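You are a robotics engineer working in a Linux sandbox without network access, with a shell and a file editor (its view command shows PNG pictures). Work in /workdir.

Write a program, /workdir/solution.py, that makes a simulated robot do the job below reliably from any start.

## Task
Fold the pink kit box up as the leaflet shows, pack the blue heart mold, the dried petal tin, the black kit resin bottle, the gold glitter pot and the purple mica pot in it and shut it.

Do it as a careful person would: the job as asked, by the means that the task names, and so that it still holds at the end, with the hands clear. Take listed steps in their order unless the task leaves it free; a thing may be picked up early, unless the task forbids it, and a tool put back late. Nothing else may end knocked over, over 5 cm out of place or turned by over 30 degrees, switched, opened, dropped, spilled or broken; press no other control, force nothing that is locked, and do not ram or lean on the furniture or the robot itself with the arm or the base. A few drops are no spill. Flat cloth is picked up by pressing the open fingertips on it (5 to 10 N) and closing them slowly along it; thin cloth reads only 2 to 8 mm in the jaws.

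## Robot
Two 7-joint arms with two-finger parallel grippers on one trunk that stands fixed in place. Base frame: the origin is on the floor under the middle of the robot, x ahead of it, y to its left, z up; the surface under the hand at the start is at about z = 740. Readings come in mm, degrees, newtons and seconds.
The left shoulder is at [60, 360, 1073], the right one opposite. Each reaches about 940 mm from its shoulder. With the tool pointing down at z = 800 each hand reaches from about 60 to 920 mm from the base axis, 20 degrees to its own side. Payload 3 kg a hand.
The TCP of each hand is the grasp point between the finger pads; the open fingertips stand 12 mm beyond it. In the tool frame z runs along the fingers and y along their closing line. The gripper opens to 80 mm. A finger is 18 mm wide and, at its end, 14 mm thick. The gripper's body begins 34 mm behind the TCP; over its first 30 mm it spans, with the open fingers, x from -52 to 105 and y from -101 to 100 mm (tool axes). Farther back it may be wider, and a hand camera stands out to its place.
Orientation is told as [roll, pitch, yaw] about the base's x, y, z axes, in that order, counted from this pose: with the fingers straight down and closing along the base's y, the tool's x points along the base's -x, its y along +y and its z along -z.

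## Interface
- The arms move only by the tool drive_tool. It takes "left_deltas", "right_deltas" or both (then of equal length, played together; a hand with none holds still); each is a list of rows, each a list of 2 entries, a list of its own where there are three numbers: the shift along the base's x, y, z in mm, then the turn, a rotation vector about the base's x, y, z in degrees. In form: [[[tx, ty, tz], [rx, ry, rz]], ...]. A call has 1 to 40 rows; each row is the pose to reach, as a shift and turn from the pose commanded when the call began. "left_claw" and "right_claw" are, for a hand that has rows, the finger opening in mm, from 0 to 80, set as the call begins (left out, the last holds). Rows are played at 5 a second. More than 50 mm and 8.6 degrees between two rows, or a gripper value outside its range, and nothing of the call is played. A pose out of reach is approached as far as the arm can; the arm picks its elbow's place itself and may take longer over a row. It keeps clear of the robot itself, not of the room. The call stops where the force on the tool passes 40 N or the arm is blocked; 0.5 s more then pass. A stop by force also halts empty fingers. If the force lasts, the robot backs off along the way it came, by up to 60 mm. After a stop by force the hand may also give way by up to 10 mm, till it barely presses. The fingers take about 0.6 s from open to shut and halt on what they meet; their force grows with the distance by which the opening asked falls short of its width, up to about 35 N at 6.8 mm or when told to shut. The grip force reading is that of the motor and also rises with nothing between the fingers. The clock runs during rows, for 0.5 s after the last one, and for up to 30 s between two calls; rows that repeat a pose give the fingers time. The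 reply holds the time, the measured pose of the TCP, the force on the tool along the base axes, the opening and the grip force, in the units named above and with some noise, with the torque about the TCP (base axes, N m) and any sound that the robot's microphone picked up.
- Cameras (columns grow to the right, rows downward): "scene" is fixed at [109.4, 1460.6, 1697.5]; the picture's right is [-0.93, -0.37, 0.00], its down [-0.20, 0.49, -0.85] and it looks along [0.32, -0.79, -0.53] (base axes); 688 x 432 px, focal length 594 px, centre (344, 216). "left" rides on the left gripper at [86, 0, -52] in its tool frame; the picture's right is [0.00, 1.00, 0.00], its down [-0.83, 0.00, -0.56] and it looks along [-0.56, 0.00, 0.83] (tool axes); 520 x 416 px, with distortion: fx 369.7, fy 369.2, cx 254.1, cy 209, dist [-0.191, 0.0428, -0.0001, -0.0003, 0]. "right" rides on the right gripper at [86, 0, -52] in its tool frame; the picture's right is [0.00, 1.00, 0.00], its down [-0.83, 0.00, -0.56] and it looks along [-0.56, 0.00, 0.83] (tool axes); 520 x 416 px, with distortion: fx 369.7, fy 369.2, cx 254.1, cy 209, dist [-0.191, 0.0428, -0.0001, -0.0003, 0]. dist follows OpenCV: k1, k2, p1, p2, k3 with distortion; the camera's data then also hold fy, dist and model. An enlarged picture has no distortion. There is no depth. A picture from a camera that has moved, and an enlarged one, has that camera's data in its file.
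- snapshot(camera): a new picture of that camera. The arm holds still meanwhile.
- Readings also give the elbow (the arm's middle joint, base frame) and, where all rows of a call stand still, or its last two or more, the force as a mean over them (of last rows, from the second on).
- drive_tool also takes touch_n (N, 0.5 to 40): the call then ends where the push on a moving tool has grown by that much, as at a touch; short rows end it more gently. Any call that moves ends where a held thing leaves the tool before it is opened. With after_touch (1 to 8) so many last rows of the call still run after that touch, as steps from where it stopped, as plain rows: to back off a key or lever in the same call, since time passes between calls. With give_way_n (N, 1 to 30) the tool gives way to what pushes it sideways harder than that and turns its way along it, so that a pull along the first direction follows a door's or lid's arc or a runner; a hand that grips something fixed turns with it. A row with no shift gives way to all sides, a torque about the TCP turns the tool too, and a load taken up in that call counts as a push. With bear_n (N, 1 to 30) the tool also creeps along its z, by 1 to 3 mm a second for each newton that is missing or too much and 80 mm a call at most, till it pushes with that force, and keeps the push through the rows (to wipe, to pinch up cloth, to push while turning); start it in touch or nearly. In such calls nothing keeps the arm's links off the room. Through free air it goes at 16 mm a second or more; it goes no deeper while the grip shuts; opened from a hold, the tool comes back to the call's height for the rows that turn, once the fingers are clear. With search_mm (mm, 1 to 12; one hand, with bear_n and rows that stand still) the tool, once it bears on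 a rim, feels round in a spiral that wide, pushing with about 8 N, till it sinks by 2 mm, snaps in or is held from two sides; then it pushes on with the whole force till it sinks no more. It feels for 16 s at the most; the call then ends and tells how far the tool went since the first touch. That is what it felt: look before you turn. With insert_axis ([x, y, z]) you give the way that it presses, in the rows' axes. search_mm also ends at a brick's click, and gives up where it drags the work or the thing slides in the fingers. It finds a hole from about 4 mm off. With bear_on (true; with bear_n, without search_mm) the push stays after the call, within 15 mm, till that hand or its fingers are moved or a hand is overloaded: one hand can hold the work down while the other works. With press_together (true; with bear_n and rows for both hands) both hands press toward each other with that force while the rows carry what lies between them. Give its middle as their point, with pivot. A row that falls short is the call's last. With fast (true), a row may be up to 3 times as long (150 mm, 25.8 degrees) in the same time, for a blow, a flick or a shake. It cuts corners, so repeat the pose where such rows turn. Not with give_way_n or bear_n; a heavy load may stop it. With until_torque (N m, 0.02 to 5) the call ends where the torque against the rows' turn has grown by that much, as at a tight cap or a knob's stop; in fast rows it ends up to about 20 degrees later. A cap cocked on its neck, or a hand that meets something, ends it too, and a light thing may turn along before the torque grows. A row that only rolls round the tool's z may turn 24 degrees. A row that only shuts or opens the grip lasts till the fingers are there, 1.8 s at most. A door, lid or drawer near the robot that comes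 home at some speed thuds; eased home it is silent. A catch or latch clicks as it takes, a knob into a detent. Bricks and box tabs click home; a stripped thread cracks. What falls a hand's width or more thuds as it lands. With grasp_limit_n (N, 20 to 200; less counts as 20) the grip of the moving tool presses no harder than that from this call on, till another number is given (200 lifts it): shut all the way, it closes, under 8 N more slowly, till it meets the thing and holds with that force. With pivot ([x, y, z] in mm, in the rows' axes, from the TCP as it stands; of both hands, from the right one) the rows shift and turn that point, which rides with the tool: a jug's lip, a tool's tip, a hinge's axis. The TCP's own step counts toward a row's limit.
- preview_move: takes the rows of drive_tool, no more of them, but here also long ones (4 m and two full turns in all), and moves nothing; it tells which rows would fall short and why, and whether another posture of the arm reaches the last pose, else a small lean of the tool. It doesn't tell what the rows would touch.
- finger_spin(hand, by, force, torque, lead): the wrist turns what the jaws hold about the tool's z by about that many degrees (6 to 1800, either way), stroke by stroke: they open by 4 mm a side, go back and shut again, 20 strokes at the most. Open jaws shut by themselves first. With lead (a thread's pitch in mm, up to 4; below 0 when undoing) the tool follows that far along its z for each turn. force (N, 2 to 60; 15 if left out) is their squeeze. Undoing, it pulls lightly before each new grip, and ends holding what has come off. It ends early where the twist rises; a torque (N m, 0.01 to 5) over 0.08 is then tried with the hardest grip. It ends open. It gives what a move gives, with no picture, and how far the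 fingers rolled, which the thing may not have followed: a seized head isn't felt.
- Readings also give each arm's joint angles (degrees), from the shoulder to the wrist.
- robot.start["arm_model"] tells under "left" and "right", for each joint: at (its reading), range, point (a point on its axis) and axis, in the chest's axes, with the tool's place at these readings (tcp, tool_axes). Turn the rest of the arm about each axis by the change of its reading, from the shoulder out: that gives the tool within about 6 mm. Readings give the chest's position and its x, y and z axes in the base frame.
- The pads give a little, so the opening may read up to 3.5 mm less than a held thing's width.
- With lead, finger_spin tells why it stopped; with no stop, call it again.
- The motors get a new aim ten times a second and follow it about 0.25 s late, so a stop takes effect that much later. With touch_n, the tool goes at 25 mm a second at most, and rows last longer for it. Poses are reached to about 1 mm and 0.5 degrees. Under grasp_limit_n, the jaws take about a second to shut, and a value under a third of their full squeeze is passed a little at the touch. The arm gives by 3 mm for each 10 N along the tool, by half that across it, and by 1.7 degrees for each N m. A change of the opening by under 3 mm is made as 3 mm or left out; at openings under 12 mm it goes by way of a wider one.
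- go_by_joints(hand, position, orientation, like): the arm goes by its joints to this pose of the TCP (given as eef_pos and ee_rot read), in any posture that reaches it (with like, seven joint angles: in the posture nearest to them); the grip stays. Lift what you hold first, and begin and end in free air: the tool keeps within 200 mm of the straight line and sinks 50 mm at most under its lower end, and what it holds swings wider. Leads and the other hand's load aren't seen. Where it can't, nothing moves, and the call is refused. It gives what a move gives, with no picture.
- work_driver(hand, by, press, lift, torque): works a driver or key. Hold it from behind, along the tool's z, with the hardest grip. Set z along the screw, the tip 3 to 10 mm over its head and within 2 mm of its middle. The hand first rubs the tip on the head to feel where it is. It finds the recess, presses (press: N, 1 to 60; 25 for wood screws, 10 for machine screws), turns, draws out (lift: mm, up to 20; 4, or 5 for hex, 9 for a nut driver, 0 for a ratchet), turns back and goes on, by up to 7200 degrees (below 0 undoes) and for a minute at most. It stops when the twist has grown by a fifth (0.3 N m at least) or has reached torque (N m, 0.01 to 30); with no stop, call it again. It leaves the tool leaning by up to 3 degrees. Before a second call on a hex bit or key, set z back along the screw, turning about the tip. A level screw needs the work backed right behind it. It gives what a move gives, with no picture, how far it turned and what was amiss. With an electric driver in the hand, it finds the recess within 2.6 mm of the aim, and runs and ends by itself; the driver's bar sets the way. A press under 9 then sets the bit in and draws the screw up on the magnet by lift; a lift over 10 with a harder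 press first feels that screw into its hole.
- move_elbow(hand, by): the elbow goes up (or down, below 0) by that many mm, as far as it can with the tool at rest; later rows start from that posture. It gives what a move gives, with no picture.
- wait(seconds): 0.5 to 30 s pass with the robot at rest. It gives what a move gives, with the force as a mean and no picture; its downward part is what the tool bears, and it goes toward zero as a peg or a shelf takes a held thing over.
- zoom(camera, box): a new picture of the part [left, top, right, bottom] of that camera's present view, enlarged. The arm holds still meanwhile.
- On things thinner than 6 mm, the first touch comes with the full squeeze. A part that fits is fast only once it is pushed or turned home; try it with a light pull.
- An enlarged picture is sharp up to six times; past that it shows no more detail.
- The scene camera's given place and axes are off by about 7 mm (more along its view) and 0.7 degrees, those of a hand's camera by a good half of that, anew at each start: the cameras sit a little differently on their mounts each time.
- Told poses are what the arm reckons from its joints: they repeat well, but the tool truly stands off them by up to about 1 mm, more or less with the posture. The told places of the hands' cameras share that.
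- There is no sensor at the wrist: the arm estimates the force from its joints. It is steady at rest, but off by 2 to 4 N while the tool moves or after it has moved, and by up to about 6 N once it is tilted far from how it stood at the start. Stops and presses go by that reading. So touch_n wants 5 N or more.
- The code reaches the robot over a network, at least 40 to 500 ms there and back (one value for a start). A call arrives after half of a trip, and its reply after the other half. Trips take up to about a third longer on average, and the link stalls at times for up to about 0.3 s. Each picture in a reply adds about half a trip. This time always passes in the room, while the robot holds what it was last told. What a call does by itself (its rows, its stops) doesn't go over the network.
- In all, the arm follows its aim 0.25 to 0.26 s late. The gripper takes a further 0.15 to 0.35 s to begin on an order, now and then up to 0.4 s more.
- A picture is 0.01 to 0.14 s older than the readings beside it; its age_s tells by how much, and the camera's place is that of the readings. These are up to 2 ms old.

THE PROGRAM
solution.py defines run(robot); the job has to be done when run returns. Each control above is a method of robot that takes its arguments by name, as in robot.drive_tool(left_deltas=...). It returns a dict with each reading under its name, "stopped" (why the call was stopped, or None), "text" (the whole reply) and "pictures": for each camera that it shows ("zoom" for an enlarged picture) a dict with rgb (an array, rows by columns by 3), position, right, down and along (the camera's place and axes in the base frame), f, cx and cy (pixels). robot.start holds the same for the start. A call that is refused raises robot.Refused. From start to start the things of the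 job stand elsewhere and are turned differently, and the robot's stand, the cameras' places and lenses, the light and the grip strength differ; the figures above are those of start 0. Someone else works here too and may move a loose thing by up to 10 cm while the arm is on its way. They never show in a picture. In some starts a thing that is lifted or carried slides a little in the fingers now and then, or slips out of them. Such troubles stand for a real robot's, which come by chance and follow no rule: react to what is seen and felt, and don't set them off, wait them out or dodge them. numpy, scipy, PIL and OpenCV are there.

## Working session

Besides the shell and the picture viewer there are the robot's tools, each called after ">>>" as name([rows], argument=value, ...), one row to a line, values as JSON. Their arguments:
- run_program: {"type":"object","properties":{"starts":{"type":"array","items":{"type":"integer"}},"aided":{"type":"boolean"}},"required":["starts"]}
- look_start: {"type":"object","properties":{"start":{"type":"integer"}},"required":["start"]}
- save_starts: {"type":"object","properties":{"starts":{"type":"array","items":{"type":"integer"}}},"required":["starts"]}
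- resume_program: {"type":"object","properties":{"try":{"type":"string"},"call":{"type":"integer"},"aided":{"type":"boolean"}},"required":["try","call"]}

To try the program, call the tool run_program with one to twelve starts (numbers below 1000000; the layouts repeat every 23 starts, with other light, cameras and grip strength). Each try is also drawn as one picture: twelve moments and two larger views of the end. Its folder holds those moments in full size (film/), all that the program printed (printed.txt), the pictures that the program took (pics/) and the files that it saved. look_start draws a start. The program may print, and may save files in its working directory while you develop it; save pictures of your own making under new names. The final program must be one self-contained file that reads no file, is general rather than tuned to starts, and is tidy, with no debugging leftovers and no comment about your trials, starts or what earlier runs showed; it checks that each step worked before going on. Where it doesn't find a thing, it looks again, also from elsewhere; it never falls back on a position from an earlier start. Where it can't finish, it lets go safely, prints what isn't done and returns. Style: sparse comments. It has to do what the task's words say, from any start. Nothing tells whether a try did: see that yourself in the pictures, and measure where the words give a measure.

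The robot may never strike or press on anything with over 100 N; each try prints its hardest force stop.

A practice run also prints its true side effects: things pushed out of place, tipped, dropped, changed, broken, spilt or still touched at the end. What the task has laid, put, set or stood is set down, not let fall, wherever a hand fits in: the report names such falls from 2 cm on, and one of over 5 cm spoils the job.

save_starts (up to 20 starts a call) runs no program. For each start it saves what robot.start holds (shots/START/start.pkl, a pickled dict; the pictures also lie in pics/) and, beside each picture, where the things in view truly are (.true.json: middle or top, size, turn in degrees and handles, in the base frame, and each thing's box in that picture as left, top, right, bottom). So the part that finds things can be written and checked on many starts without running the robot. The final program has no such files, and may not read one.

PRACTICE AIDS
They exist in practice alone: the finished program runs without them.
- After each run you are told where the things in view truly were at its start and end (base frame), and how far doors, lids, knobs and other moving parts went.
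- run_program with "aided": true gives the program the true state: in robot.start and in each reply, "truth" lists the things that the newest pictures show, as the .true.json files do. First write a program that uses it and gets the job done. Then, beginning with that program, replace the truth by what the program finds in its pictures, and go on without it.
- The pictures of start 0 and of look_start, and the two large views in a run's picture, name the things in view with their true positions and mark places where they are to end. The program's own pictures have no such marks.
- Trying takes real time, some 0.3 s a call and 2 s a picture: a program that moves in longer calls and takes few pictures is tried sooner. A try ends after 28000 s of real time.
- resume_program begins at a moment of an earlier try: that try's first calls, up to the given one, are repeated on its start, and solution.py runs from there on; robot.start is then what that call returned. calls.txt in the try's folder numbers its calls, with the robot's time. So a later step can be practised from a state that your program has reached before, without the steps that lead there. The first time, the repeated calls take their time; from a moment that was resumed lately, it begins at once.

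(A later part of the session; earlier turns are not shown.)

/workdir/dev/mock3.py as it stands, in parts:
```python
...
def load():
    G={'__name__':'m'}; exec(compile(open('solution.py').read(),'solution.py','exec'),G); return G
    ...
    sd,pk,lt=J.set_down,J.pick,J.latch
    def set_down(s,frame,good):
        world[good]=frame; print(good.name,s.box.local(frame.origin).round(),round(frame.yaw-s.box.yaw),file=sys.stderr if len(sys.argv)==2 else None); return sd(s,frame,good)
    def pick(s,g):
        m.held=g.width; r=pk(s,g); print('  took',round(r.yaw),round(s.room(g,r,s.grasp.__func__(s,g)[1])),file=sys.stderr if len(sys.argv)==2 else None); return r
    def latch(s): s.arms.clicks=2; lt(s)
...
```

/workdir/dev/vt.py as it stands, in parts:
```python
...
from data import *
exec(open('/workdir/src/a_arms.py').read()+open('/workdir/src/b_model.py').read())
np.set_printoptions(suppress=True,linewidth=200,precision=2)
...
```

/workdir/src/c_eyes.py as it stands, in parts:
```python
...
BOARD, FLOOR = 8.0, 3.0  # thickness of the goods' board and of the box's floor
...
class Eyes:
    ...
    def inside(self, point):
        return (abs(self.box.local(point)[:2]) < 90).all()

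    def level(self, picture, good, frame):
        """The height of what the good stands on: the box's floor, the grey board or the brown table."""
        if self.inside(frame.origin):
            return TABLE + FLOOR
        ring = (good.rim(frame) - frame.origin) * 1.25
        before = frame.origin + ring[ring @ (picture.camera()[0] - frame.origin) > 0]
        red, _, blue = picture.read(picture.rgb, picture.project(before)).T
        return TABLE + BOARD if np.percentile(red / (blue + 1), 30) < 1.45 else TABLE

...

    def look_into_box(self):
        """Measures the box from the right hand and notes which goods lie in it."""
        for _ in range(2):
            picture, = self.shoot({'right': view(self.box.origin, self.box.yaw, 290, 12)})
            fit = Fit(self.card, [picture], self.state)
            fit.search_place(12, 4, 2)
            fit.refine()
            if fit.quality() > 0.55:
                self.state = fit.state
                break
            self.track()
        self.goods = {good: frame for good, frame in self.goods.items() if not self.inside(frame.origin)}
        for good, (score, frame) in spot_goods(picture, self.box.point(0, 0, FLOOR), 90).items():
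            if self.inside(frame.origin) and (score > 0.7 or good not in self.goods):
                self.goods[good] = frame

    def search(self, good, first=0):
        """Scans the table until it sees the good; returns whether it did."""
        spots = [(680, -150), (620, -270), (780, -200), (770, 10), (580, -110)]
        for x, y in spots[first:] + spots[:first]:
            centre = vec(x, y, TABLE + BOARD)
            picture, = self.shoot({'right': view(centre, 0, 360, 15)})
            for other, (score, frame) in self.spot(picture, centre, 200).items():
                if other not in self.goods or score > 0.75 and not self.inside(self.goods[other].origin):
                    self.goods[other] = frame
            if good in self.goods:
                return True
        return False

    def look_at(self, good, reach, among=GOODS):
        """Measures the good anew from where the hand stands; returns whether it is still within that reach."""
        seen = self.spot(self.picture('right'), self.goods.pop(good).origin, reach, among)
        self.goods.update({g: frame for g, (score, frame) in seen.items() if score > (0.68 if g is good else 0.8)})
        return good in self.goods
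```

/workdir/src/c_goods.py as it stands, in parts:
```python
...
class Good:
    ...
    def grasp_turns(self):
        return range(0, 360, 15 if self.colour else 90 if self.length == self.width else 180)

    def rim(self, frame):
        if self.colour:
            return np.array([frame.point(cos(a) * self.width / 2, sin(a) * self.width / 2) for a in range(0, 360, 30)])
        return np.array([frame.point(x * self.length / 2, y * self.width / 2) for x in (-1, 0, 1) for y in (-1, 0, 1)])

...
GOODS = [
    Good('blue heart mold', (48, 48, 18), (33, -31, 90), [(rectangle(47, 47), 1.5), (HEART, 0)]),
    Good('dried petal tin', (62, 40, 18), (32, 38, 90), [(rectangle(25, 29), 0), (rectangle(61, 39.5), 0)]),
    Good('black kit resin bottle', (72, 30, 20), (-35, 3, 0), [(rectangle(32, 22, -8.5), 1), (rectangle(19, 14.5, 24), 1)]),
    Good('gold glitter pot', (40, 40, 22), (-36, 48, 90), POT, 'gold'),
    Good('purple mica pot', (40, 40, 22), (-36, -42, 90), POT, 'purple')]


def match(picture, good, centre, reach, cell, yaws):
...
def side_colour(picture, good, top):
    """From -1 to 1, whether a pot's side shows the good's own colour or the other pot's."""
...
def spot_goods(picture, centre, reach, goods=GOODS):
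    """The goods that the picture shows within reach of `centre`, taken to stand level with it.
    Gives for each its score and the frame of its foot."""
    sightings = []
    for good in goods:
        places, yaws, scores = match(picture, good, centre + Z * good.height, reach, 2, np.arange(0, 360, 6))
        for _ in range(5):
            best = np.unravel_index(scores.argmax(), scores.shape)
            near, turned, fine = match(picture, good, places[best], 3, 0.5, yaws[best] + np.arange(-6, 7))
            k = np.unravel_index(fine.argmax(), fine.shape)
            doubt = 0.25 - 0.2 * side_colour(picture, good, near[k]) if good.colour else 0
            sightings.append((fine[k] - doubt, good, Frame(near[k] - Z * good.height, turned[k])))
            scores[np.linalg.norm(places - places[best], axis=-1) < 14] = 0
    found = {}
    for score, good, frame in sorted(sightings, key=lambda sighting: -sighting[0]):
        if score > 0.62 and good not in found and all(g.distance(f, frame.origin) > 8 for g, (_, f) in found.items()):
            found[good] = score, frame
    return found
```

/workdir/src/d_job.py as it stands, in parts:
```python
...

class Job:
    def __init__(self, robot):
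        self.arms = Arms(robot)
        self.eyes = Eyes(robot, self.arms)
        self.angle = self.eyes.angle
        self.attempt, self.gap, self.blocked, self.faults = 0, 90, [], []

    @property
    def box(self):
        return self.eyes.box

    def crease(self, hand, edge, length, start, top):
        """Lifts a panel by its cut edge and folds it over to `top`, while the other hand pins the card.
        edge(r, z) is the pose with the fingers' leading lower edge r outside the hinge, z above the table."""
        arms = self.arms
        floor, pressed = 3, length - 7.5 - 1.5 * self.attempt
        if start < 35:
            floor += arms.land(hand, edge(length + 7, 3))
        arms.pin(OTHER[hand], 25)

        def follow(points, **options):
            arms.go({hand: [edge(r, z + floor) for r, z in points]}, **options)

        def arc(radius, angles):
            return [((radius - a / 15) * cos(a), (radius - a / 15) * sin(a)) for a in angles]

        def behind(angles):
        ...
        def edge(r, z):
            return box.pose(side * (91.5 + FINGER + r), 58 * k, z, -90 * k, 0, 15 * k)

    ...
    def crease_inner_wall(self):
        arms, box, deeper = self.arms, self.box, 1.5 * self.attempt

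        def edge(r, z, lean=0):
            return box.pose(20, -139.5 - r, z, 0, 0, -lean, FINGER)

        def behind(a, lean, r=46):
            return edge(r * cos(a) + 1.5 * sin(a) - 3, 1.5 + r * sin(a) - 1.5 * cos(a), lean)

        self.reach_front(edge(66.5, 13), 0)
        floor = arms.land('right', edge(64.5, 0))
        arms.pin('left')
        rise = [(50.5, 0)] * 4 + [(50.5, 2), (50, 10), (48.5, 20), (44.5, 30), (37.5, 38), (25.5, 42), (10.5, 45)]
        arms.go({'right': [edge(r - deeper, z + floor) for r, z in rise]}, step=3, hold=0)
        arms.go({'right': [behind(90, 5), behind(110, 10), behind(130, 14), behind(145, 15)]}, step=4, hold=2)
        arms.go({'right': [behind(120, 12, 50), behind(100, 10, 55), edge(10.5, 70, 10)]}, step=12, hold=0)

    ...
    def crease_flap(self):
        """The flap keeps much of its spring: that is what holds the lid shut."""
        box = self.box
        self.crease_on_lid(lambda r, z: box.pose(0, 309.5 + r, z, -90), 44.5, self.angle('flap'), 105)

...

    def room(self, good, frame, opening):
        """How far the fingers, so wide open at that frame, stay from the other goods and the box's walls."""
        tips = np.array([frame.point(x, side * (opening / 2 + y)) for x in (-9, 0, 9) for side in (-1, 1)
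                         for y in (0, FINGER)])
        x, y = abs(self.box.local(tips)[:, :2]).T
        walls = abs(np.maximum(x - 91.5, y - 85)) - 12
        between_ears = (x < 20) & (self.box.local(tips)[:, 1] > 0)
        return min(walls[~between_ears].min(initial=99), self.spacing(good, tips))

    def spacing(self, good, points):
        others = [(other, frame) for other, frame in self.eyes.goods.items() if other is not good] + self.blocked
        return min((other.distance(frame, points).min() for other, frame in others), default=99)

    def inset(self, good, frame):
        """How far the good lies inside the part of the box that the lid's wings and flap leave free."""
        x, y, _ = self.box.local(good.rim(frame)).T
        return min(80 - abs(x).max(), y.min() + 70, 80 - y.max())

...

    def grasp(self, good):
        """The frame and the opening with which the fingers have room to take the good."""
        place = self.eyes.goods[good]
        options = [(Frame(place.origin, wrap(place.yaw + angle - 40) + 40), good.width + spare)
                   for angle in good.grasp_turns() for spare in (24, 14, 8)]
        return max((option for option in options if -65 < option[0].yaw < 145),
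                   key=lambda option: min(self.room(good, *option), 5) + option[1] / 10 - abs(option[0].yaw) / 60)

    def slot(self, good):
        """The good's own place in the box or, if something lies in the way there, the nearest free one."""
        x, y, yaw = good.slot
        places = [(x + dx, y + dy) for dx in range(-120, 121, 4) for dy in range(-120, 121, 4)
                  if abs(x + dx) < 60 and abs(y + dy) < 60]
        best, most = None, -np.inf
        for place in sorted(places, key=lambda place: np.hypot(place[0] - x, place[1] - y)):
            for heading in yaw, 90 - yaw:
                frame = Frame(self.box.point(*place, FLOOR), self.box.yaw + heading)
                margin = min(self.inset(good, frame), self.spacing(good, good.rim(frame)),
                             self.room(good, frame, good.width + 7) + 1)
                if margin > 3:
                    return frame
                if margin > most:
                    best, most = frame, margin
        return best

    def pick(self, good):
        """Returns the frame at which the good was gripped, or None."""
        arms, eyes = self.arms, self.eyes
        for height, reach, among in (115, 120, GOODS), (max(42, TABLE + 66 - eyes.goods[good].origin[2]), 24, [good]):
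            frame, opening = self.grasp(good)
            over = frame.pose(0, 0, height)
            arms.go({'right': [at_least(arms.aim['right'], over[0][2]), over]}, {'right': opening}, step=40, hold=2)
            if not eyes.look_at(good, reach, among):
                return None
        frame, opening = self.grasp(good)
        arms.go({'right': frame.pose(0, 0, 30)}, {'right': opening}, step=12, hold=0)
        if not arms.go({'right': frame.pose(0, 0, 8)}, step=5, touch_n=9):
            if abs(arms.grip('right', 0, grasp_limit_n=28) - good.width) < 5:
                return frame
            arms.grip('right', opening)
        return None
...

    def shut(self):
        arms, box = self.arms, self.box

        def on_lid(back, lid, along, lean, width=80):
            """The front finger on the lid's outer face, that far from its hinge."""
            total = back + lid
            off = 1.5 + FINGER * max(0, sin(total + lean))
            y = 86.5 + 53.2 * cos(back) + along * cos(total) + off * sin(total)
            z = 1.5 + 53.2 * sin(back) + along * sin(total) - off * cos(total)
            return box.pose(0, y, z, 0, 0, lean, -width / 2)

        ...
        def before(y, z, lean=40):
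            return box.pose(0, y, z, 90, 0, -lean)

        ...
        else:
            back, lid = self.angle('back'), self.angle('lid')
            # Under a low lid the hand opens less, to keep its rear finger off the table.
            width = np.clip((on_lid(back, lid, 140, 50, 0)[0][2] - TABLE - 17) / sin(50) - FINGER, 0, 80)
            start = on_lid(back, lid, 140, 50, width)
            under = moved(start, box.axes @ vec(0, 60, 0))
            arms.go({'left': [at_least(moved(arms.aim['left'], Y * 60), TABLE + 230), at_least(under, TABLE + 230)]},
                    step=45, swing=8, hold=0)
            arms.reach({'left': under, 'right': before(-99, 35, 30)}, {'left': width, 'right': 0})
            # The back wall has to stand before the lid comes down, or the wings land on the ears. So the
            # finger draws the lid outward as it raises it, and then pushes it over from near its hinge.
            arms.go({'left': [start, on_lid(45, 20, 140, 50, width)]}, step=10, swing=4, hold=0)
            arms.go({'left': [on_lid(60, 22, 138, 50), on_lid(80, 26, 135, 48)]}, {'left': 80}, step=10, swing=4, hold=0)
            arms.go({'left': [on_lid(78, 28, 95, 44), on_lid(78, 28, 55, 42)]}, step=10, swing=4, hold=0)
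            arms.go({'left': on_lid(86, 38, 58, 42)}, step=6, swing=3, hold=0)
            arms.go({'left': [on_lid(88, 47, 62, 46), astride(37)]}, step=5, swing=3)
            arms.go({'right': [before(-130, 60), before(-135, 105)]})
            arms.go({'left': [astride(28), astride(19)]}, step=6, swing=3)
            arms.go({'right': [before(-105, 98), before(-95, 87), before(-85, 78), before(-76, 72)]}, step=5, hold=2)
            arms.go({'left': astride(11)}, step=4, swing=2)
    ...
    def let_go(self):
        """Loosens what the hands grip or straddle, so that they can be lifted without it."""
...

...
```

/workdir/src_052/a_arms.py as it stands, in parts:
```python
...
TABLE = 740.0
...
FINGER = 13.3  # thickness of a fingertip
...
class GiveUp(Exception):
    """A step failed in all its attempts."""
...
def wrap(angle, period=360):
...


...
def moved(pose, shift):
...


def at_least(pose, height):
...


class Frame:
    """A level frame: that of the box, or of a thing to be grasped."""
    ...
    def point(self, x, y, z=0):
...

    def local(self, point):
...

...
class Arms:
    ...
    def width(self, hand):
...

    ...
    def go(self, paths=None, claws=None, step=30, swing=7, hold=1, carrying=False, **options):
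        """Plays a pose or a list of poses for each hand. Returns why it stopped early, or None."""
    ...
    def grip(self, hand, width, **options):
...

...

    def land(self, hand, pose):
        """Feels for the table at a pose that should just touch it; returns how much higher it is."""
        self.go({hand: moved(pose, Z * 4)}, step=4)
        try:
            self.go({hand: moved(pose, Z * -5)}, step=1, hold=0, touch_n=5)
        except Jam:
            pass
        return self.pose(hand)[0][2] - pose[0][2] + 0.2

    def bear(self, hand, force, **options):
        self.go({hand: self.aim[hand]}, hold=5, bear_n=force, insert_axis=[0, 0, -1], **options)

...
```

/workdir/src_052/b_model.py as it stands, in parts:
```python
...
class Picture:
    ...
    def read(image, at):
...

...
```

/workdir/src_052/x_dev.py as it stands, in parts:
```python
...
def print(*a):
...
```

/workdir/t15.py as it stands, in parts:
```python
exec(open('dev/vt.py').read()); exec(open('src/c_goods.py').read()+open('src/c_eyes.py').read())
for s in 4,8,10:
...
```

```bash
cd /workdir; cp -r src src_065; python3 - <<'EOF'
def edit(p,*pairs):
    s=open(p).read()
    for a,b in pairs:
        assert s.count(a)==1,(p,a,s.count(a))
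        s=s.replace(a,b)
    open(p,'w').write(s)
def between(p,a,b):
    s=open(p).read(); i=s.index(a); return s[i:s.index(b,i)]
p='src/a_arms.py'
edit(p,(between(p,"    def land(","    def bear("),'''    def land(self, hand, pose):
        """Feels for a surface at a pose that should just touch it; returns how much higher it is, or None."""
        self.go({hand: moved(pose, Z * 4)}, step=4)
        with suppress(Jam):
            if not self.go({hand: moved(pose, Z * -5.5)}, step=1, hold=1, touch_n=5):
                return None
        return self.pose(hand)[0][2] - pose[0][2] + 0.2

'''))
p='src/c_goods.py'
edit(p,("""'purple')]
""","""'purple')]
TWIN = {GOODS[3]: GOODS[4], GOODS[4]: GOODS[3]}
"""),
("""            doubt = 0.25 - 0.2 * side_colour(picture, good, near[k]) if good.colour else 0
""","""            doubt = 0
            if good.colour:
                colour = side_colour(picture, good, near[k])
                doubt = 0.25 - 0.2 * (colour if TWIN[good] in goods else abs(colour))
"""))
p='src/c_eyes.py'
edit(p,("""    def look_into_box(self):
""",'''    def note(self, good, frame, sure):
        """Keeps a sighting. A pot's colour hardly shows from above, so a pot that is seen on the wrong side of
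        the box's walls is taken for the other one."""
        if good in TWIN and good in self.goods and self.inside(self.goods[good].origin) != self.inside(frame.origin):
            good = TWIN[good]
        if sure or good not in self.goods:
            self.goods[good] = frame

    def look_into_box(self):
'''),
("""            if self.inside(frame.origin) and (score > 0.7 or good not in self.goods):
                self.goods[good] = frame
""","""            if self.inside(frame.origin):
                self.note(good, frame, score > 0.7)
"""),
("""                if other not in self.goods or score > 0.75 and not self.inside(self.goods[other].origin):
                    self.goods[other] = frame
""","""                if not self.inside(frame.origin):
                    self.note(other, frame, score > 0.75)
"""),
("""        self.goods.update({g: frame for g, (score, frame) in seen.items() if score > (0.68 if g is good else 0.8)})
""","""        for other, (score, frame) in seen.items():
            if score > (0.68 if other is good else 0.8):
                self.note(other, frame, True)
"""))
p='src/d_job.py'
edit(p,("""        floor, pressed = 3, length - 7.5 - 1.5 * self.attempt
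        if start < 35:
            floor += arms.land(hand, edge(length + 7, 3))
""","""        floor = 3 + (self.feel_table(hand, edge, length + 7) if start < 35 else 0)
        pressed = length - 7.5 - 1.5 * self.attempt
"""),
("""    def crease(self, hand, edge, length, start, top):
""",'''    def feel_table(self, hand, edge, out):
        """Sets the fingertips down beside the card; returns how much higher than reckoned the table is."""
        arms = self.arms
        rise = arms.land(hand, edge(out, 3))
        if rise is None:
            # The fingers are beyond the table's edge, so the top of the card has to tell its height.
            arms.go({hand: [edge(out, 42), edge(-32, 42), edge(-32, 18)]}, step=20, hold=0)
            rise = (arms.land(hand, edge(-32, 6)) or 0) + 0.3
            arms.go({hand: [edge(-32, 42), edge(out, 42), edge(out, 16)]}, step=20, hold=0)
            arms.go({hand: edge(out, 3 + rise)}, step=3, hold=2)
        return rise

    def crease(self, hand, edge, length, start, top):
'''),
("floor = arms.land('right', edge(64.5, 0))","floor = arms.land('right', edge(64.5, 0)) or 0"),
("box.pose(0, 309.5 + r, z, -90)","box.pose(0, 309.5 + r, z - 2.5, -90)"),
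("'right': before(-99, 35, 30)}, {'left': width, 'right': 0})","'right': before(-108, 35, 30)}, {'left': width, 'right': 0})"),
("arms.go({'left': [start, on_lid(45, 20, 140, 50, width)]}, step=10, swing=4, hold=0)","arms.go({'left': [start, on_lid(45, 20, 140, 50, width)], 'right': before(-99, 35, 30)},\n                    step=10, swing=4, hold=0)"),
(between(p,"    def room(","    def spacing("),'''    def room(self, good, grasp):
        """How far the open fingers of that grasp stay from the other goods and the box's walls."""
        tips = np.array([grasp.frame.point(grasp.offset + x, side * (grasp.opening / 2 + y))
                         for x in (-9, 0, 9) for side in (-1, 1) for y in (0, FINGER)])
        x, y, _ = self.box.local(tips).T
        walls = abs(np.maximum(abs(x) - 91.5, abs(y) - 85)) - 12
        between_ears = (abs(x) < 20) & (y > 0)
        return min(walls[~between_ears].min(initial=99), self.spacing(good, tips))

'''),
(between(p,"    def grasp(","    def shut("),'''    def grasp(self, good):
        """The grasp with which the fingers have most room to take the good."""
        place = self.eyes.goods[good]
        frames = [Frame(place.origin, wrap(place.yaw + angle - 40) + 40) for angle in good.grasp_turns()]
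        offsets = [0] if good.colour else [offset for offset in (0, -10, 10, -20, 20) if abs(offset) <= good.width / 2]
        options = [Grasp(frame, offset, good.width + spare) for frame in frames if -65 < frame.yaw < 145
                   for offset in offsets for spare in (24, 14, 8)]
        return max(options, key=lambda grasp: min(self.room(good, grasp), 5) + grasp.opening / 10
                   - abs(grasp.frame.yaw) / 60 - abs(grasp.offset) / 7)

    def slot(self, good, offset):
        """The grasp at the good's own place in the box or, if something lies in the way, at the nearest free one."""
        x, y, yaw = good.slot
        places = [(x + dx, y + dy) for dx in range(-120, 121, 4) for dy in range(-120, 121, 4)
                  if abs(x + dx) < 60 and abs(y + dy) < 60]
        best, most = None, -np.inf
        for place in sorted(places, key=lambda place: np.hypot(place[0] - x, place[1] - y)):
            for heading in yaw, 90 - yaw:
                frame = Frame(self.box.point(*place, FLOOR), self.box.yaw + heading)
                grasp = Grasp(frame, offset, good.width + 7)
                margin = min(self.inset(good, frame), self.spacing(good, good.rim(frame)), self.room(good, grasp) + 1)
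                if margin > 3:
                    return grasp
                if margin > most:
                    best, most = grasp, margin
        return best

    def pick(self, good):
        """Returns the grasp with which the good is held, or None."""
        arms, eyes = self.arms, self.eyes
        for height, reach, among in (115, 120, GOODS), (max(42, TABLE + 66 - eyes.goods[good].origin[2]), 24, [good]):
            grasp = self.grasp(good)
            over = grasp.pose(height)
            arms.go({'right': [at_least(arms.aim['right'], over[0][2]), over]}, {'right': grasp.opening}, step=40, hold=2)
            if not eyes.look_at(good, reach, among):
                return None
        grasp = self.grasp(good)
        if self.room(good, grasp) < -1 and not all(map(self.packed, GOODS[GOODS.index(good) + 1:])):
            raise GiveUp(f'packing the {good.name}, which is hemmed in')
        arms.go({'right': grasp.pose(30)}, {'right': grasp.opening}, step=12, hold=0)
        if not arms.go({'right': grasp.pose(8)}, step=5, touch_n=9):
            if abs(arms.grip('right', 0, grasp_limit_n=28) - good.width) < 5:
                return grasp
            arms.grip('right', grasp.opening)
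        return None

    def set_down(self, good, grasp):
        """Carries the good there and lets it go if it stands at the right height. Returns whether the hand is empty."""
        arms, high = self.arms, TABLE + 92
        if not arms.go({'right': [at_least(arms.aim['right'], high), at_least(grasp.pose(8), high)]}, carrying=True):
            arms.go({'right': grasp.pose(5.5)}, step=4, touch_n=8, carrying=True)
        if arms.width('right') < good.width - 8:
            return True
        if arms.pose('right')[0][2] > grasp.pose(19)[0][2]:
            return False
        arms.grip('right', arms.width('right') + 8)
        return True

    def pack(self, good):
        if good not in self.eyes.goods and not self.eyes.search(good, self.attempt % 5):
            return
        taken = self.pick(good)
        self.eyes.goods.pop(good, None)
        if taken:
            slot, empty = self.slot(good, taken.offset), False
            with suppress(Jam):
                empty = self.set_down(good, slot)
            if not empty:
                self.blocked += [(good, slot.frame)] * self.attempt
                if not self.set_down(good, taken):
                    self.let_go()

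'''),
("""

class Job:
""",'''

class Grasp(namedtuple('Grasp', 'frame offset opening')):
    """The fingers at a good that stands at `frame`, `offset` along it from its middle."""

    def pose(self, height):
        return self.frame.pose(self.offset, 0, height)


class Job:
'''))
p='dev/mock3.py'
edit(p,("def set_down(s,frame,good):\n        world","def set_down(s,good,g):\n        frame=g.frame; world"),("return sd(s,frame,good)","return sd(s,good,g)"),("round(r.yaw),round(s.room(g,r,s.grasp.__func__(s,g)[1]))","round(r.frame.yaw),r.offset,round(s.room(g,r))"))
EOF
bash mk.sh a_arms.py b_model.py c_goods.py c_eyes.py d_job.py x_dev.py; python3 dev/mock3.py 0 2>&1 | cut -c1-200| tail -20; python3 dev/mock3.py 3 13 2>&1 | grep -v "took\|^blue\|^dried\|^black\|^gold\|^purple" | cut -c1-200 | tail -30
```

```text
  took -3 0 20
blue heart mold [ 33. -31.   3.] 90
  took 5 0 28
dried petal tin [32. 38.  3.] 90
  took 6 0 47
black kit resin bottle [-35.   3.   3.] 0
  took -3 0 39
gold glitter pot [-36.  48.   3.] 90
  took -6 0 62
purple mica pot [-36. -42.   3.] 90
0 rows 2088 []
   reach:181<fold_ear:839<fold_tray:1164 ['box c141@8/12 p141 r590 x436', 'box c141@12/16 p150 r547 x402']
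   fold_ear:844<fold_tray:1164 ['box c59@22/23 p86 r414 x443', 'box c59@22/23 p70 r574 x408']
3 rows 2114 []
   reach:181<raise_side:817<fold_side:1153 ['wall c61@14/18 p80 r508 x446']
   land:210<feel_table:771<crease:784 ['wall c60@2/3 p80 r476 x447']
   land:212<feel_table:771<crease:784 ['wall c60@4/11 p81 r479 x447']
   crease:806<raise_side:819<fold_side:1153 ['wall c28@32/40 p51 r519 x446']
   reach:181<fold_ear:839<fold_tray:1164 ['box c141@8/12 p141 r590 x436', 'box c141@12/16 p150 r547 x402']
   fold_ear:844<fold_tray:1164 ['box c59@22/23 p86 r414 x443', 'box c59@22/23 p70 r574 x408']
13 rows 2093 []
   reach:181<raise_side:817<fold_side:1153 ['wall c61@8/12 p70 r619 x424']
   land:210<feel_table:771<crease:784 ['wall c60@2/3 p66 r325 x425']
   land:212<feel_table:771<crease:784 ['wall c60@4/11 p62 r331 x425']
   crease:801<raise_side:819<fold_side:1153 ['wall c37@15/16 p58 r338 x429']
   crease:806<raise_side:819<fold_side:1153 ['wall c28@32/40 p58 r365 x424']
   reach:181<fold_ear:839<fold_tray:1164 ['box c141@8/12 p141 r590 x436', 'box c141@12/16 p150 r547 x402']
   fold_ear:844<fold_tray:1164 ['box c59@22/23 p86 r414 x443', 'box c59@22/23 p70 r574 x408']
```

```bash
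cd /workdir; python3 - <<'EOF'
import pickle,glob,numpy as np,collections
C=collections.Counter()
for d in sorted(glob.glob('runs/0[56]*_start*/trace.pkl')):
    T=pickle.load(open(d,'rb'))
    for e in T:
        s=e['reply'].get('stopped') or ''
        if 'held thing left' in s:
            w=[x.split(':')[0] for x in e['where'].split('<')]; C[tuple(w)]+=1
            if w[0] in('set_down','slide_by_side','slide_by_front'): print(d,e['call'],e['where'],e['reply']['right_width'],e['reply']['left_width'])
        for l in e['reply'].get('text','').splitlines():
            if 'heard' in l and 'click' not in l: print(d,e['call'],e['where'],l)
print(C)
EOF
```

```text
runs/064_start17/trace.pkl 228 set_down:1000<pack:1017 22.4 79.9
Counter({('roll_front', 'fold_tray'): 31, ('roll_front', 'fold_up'): 27, ('lift', 'withdraw'): 1, ('set_down', 'pack'): 1})
```

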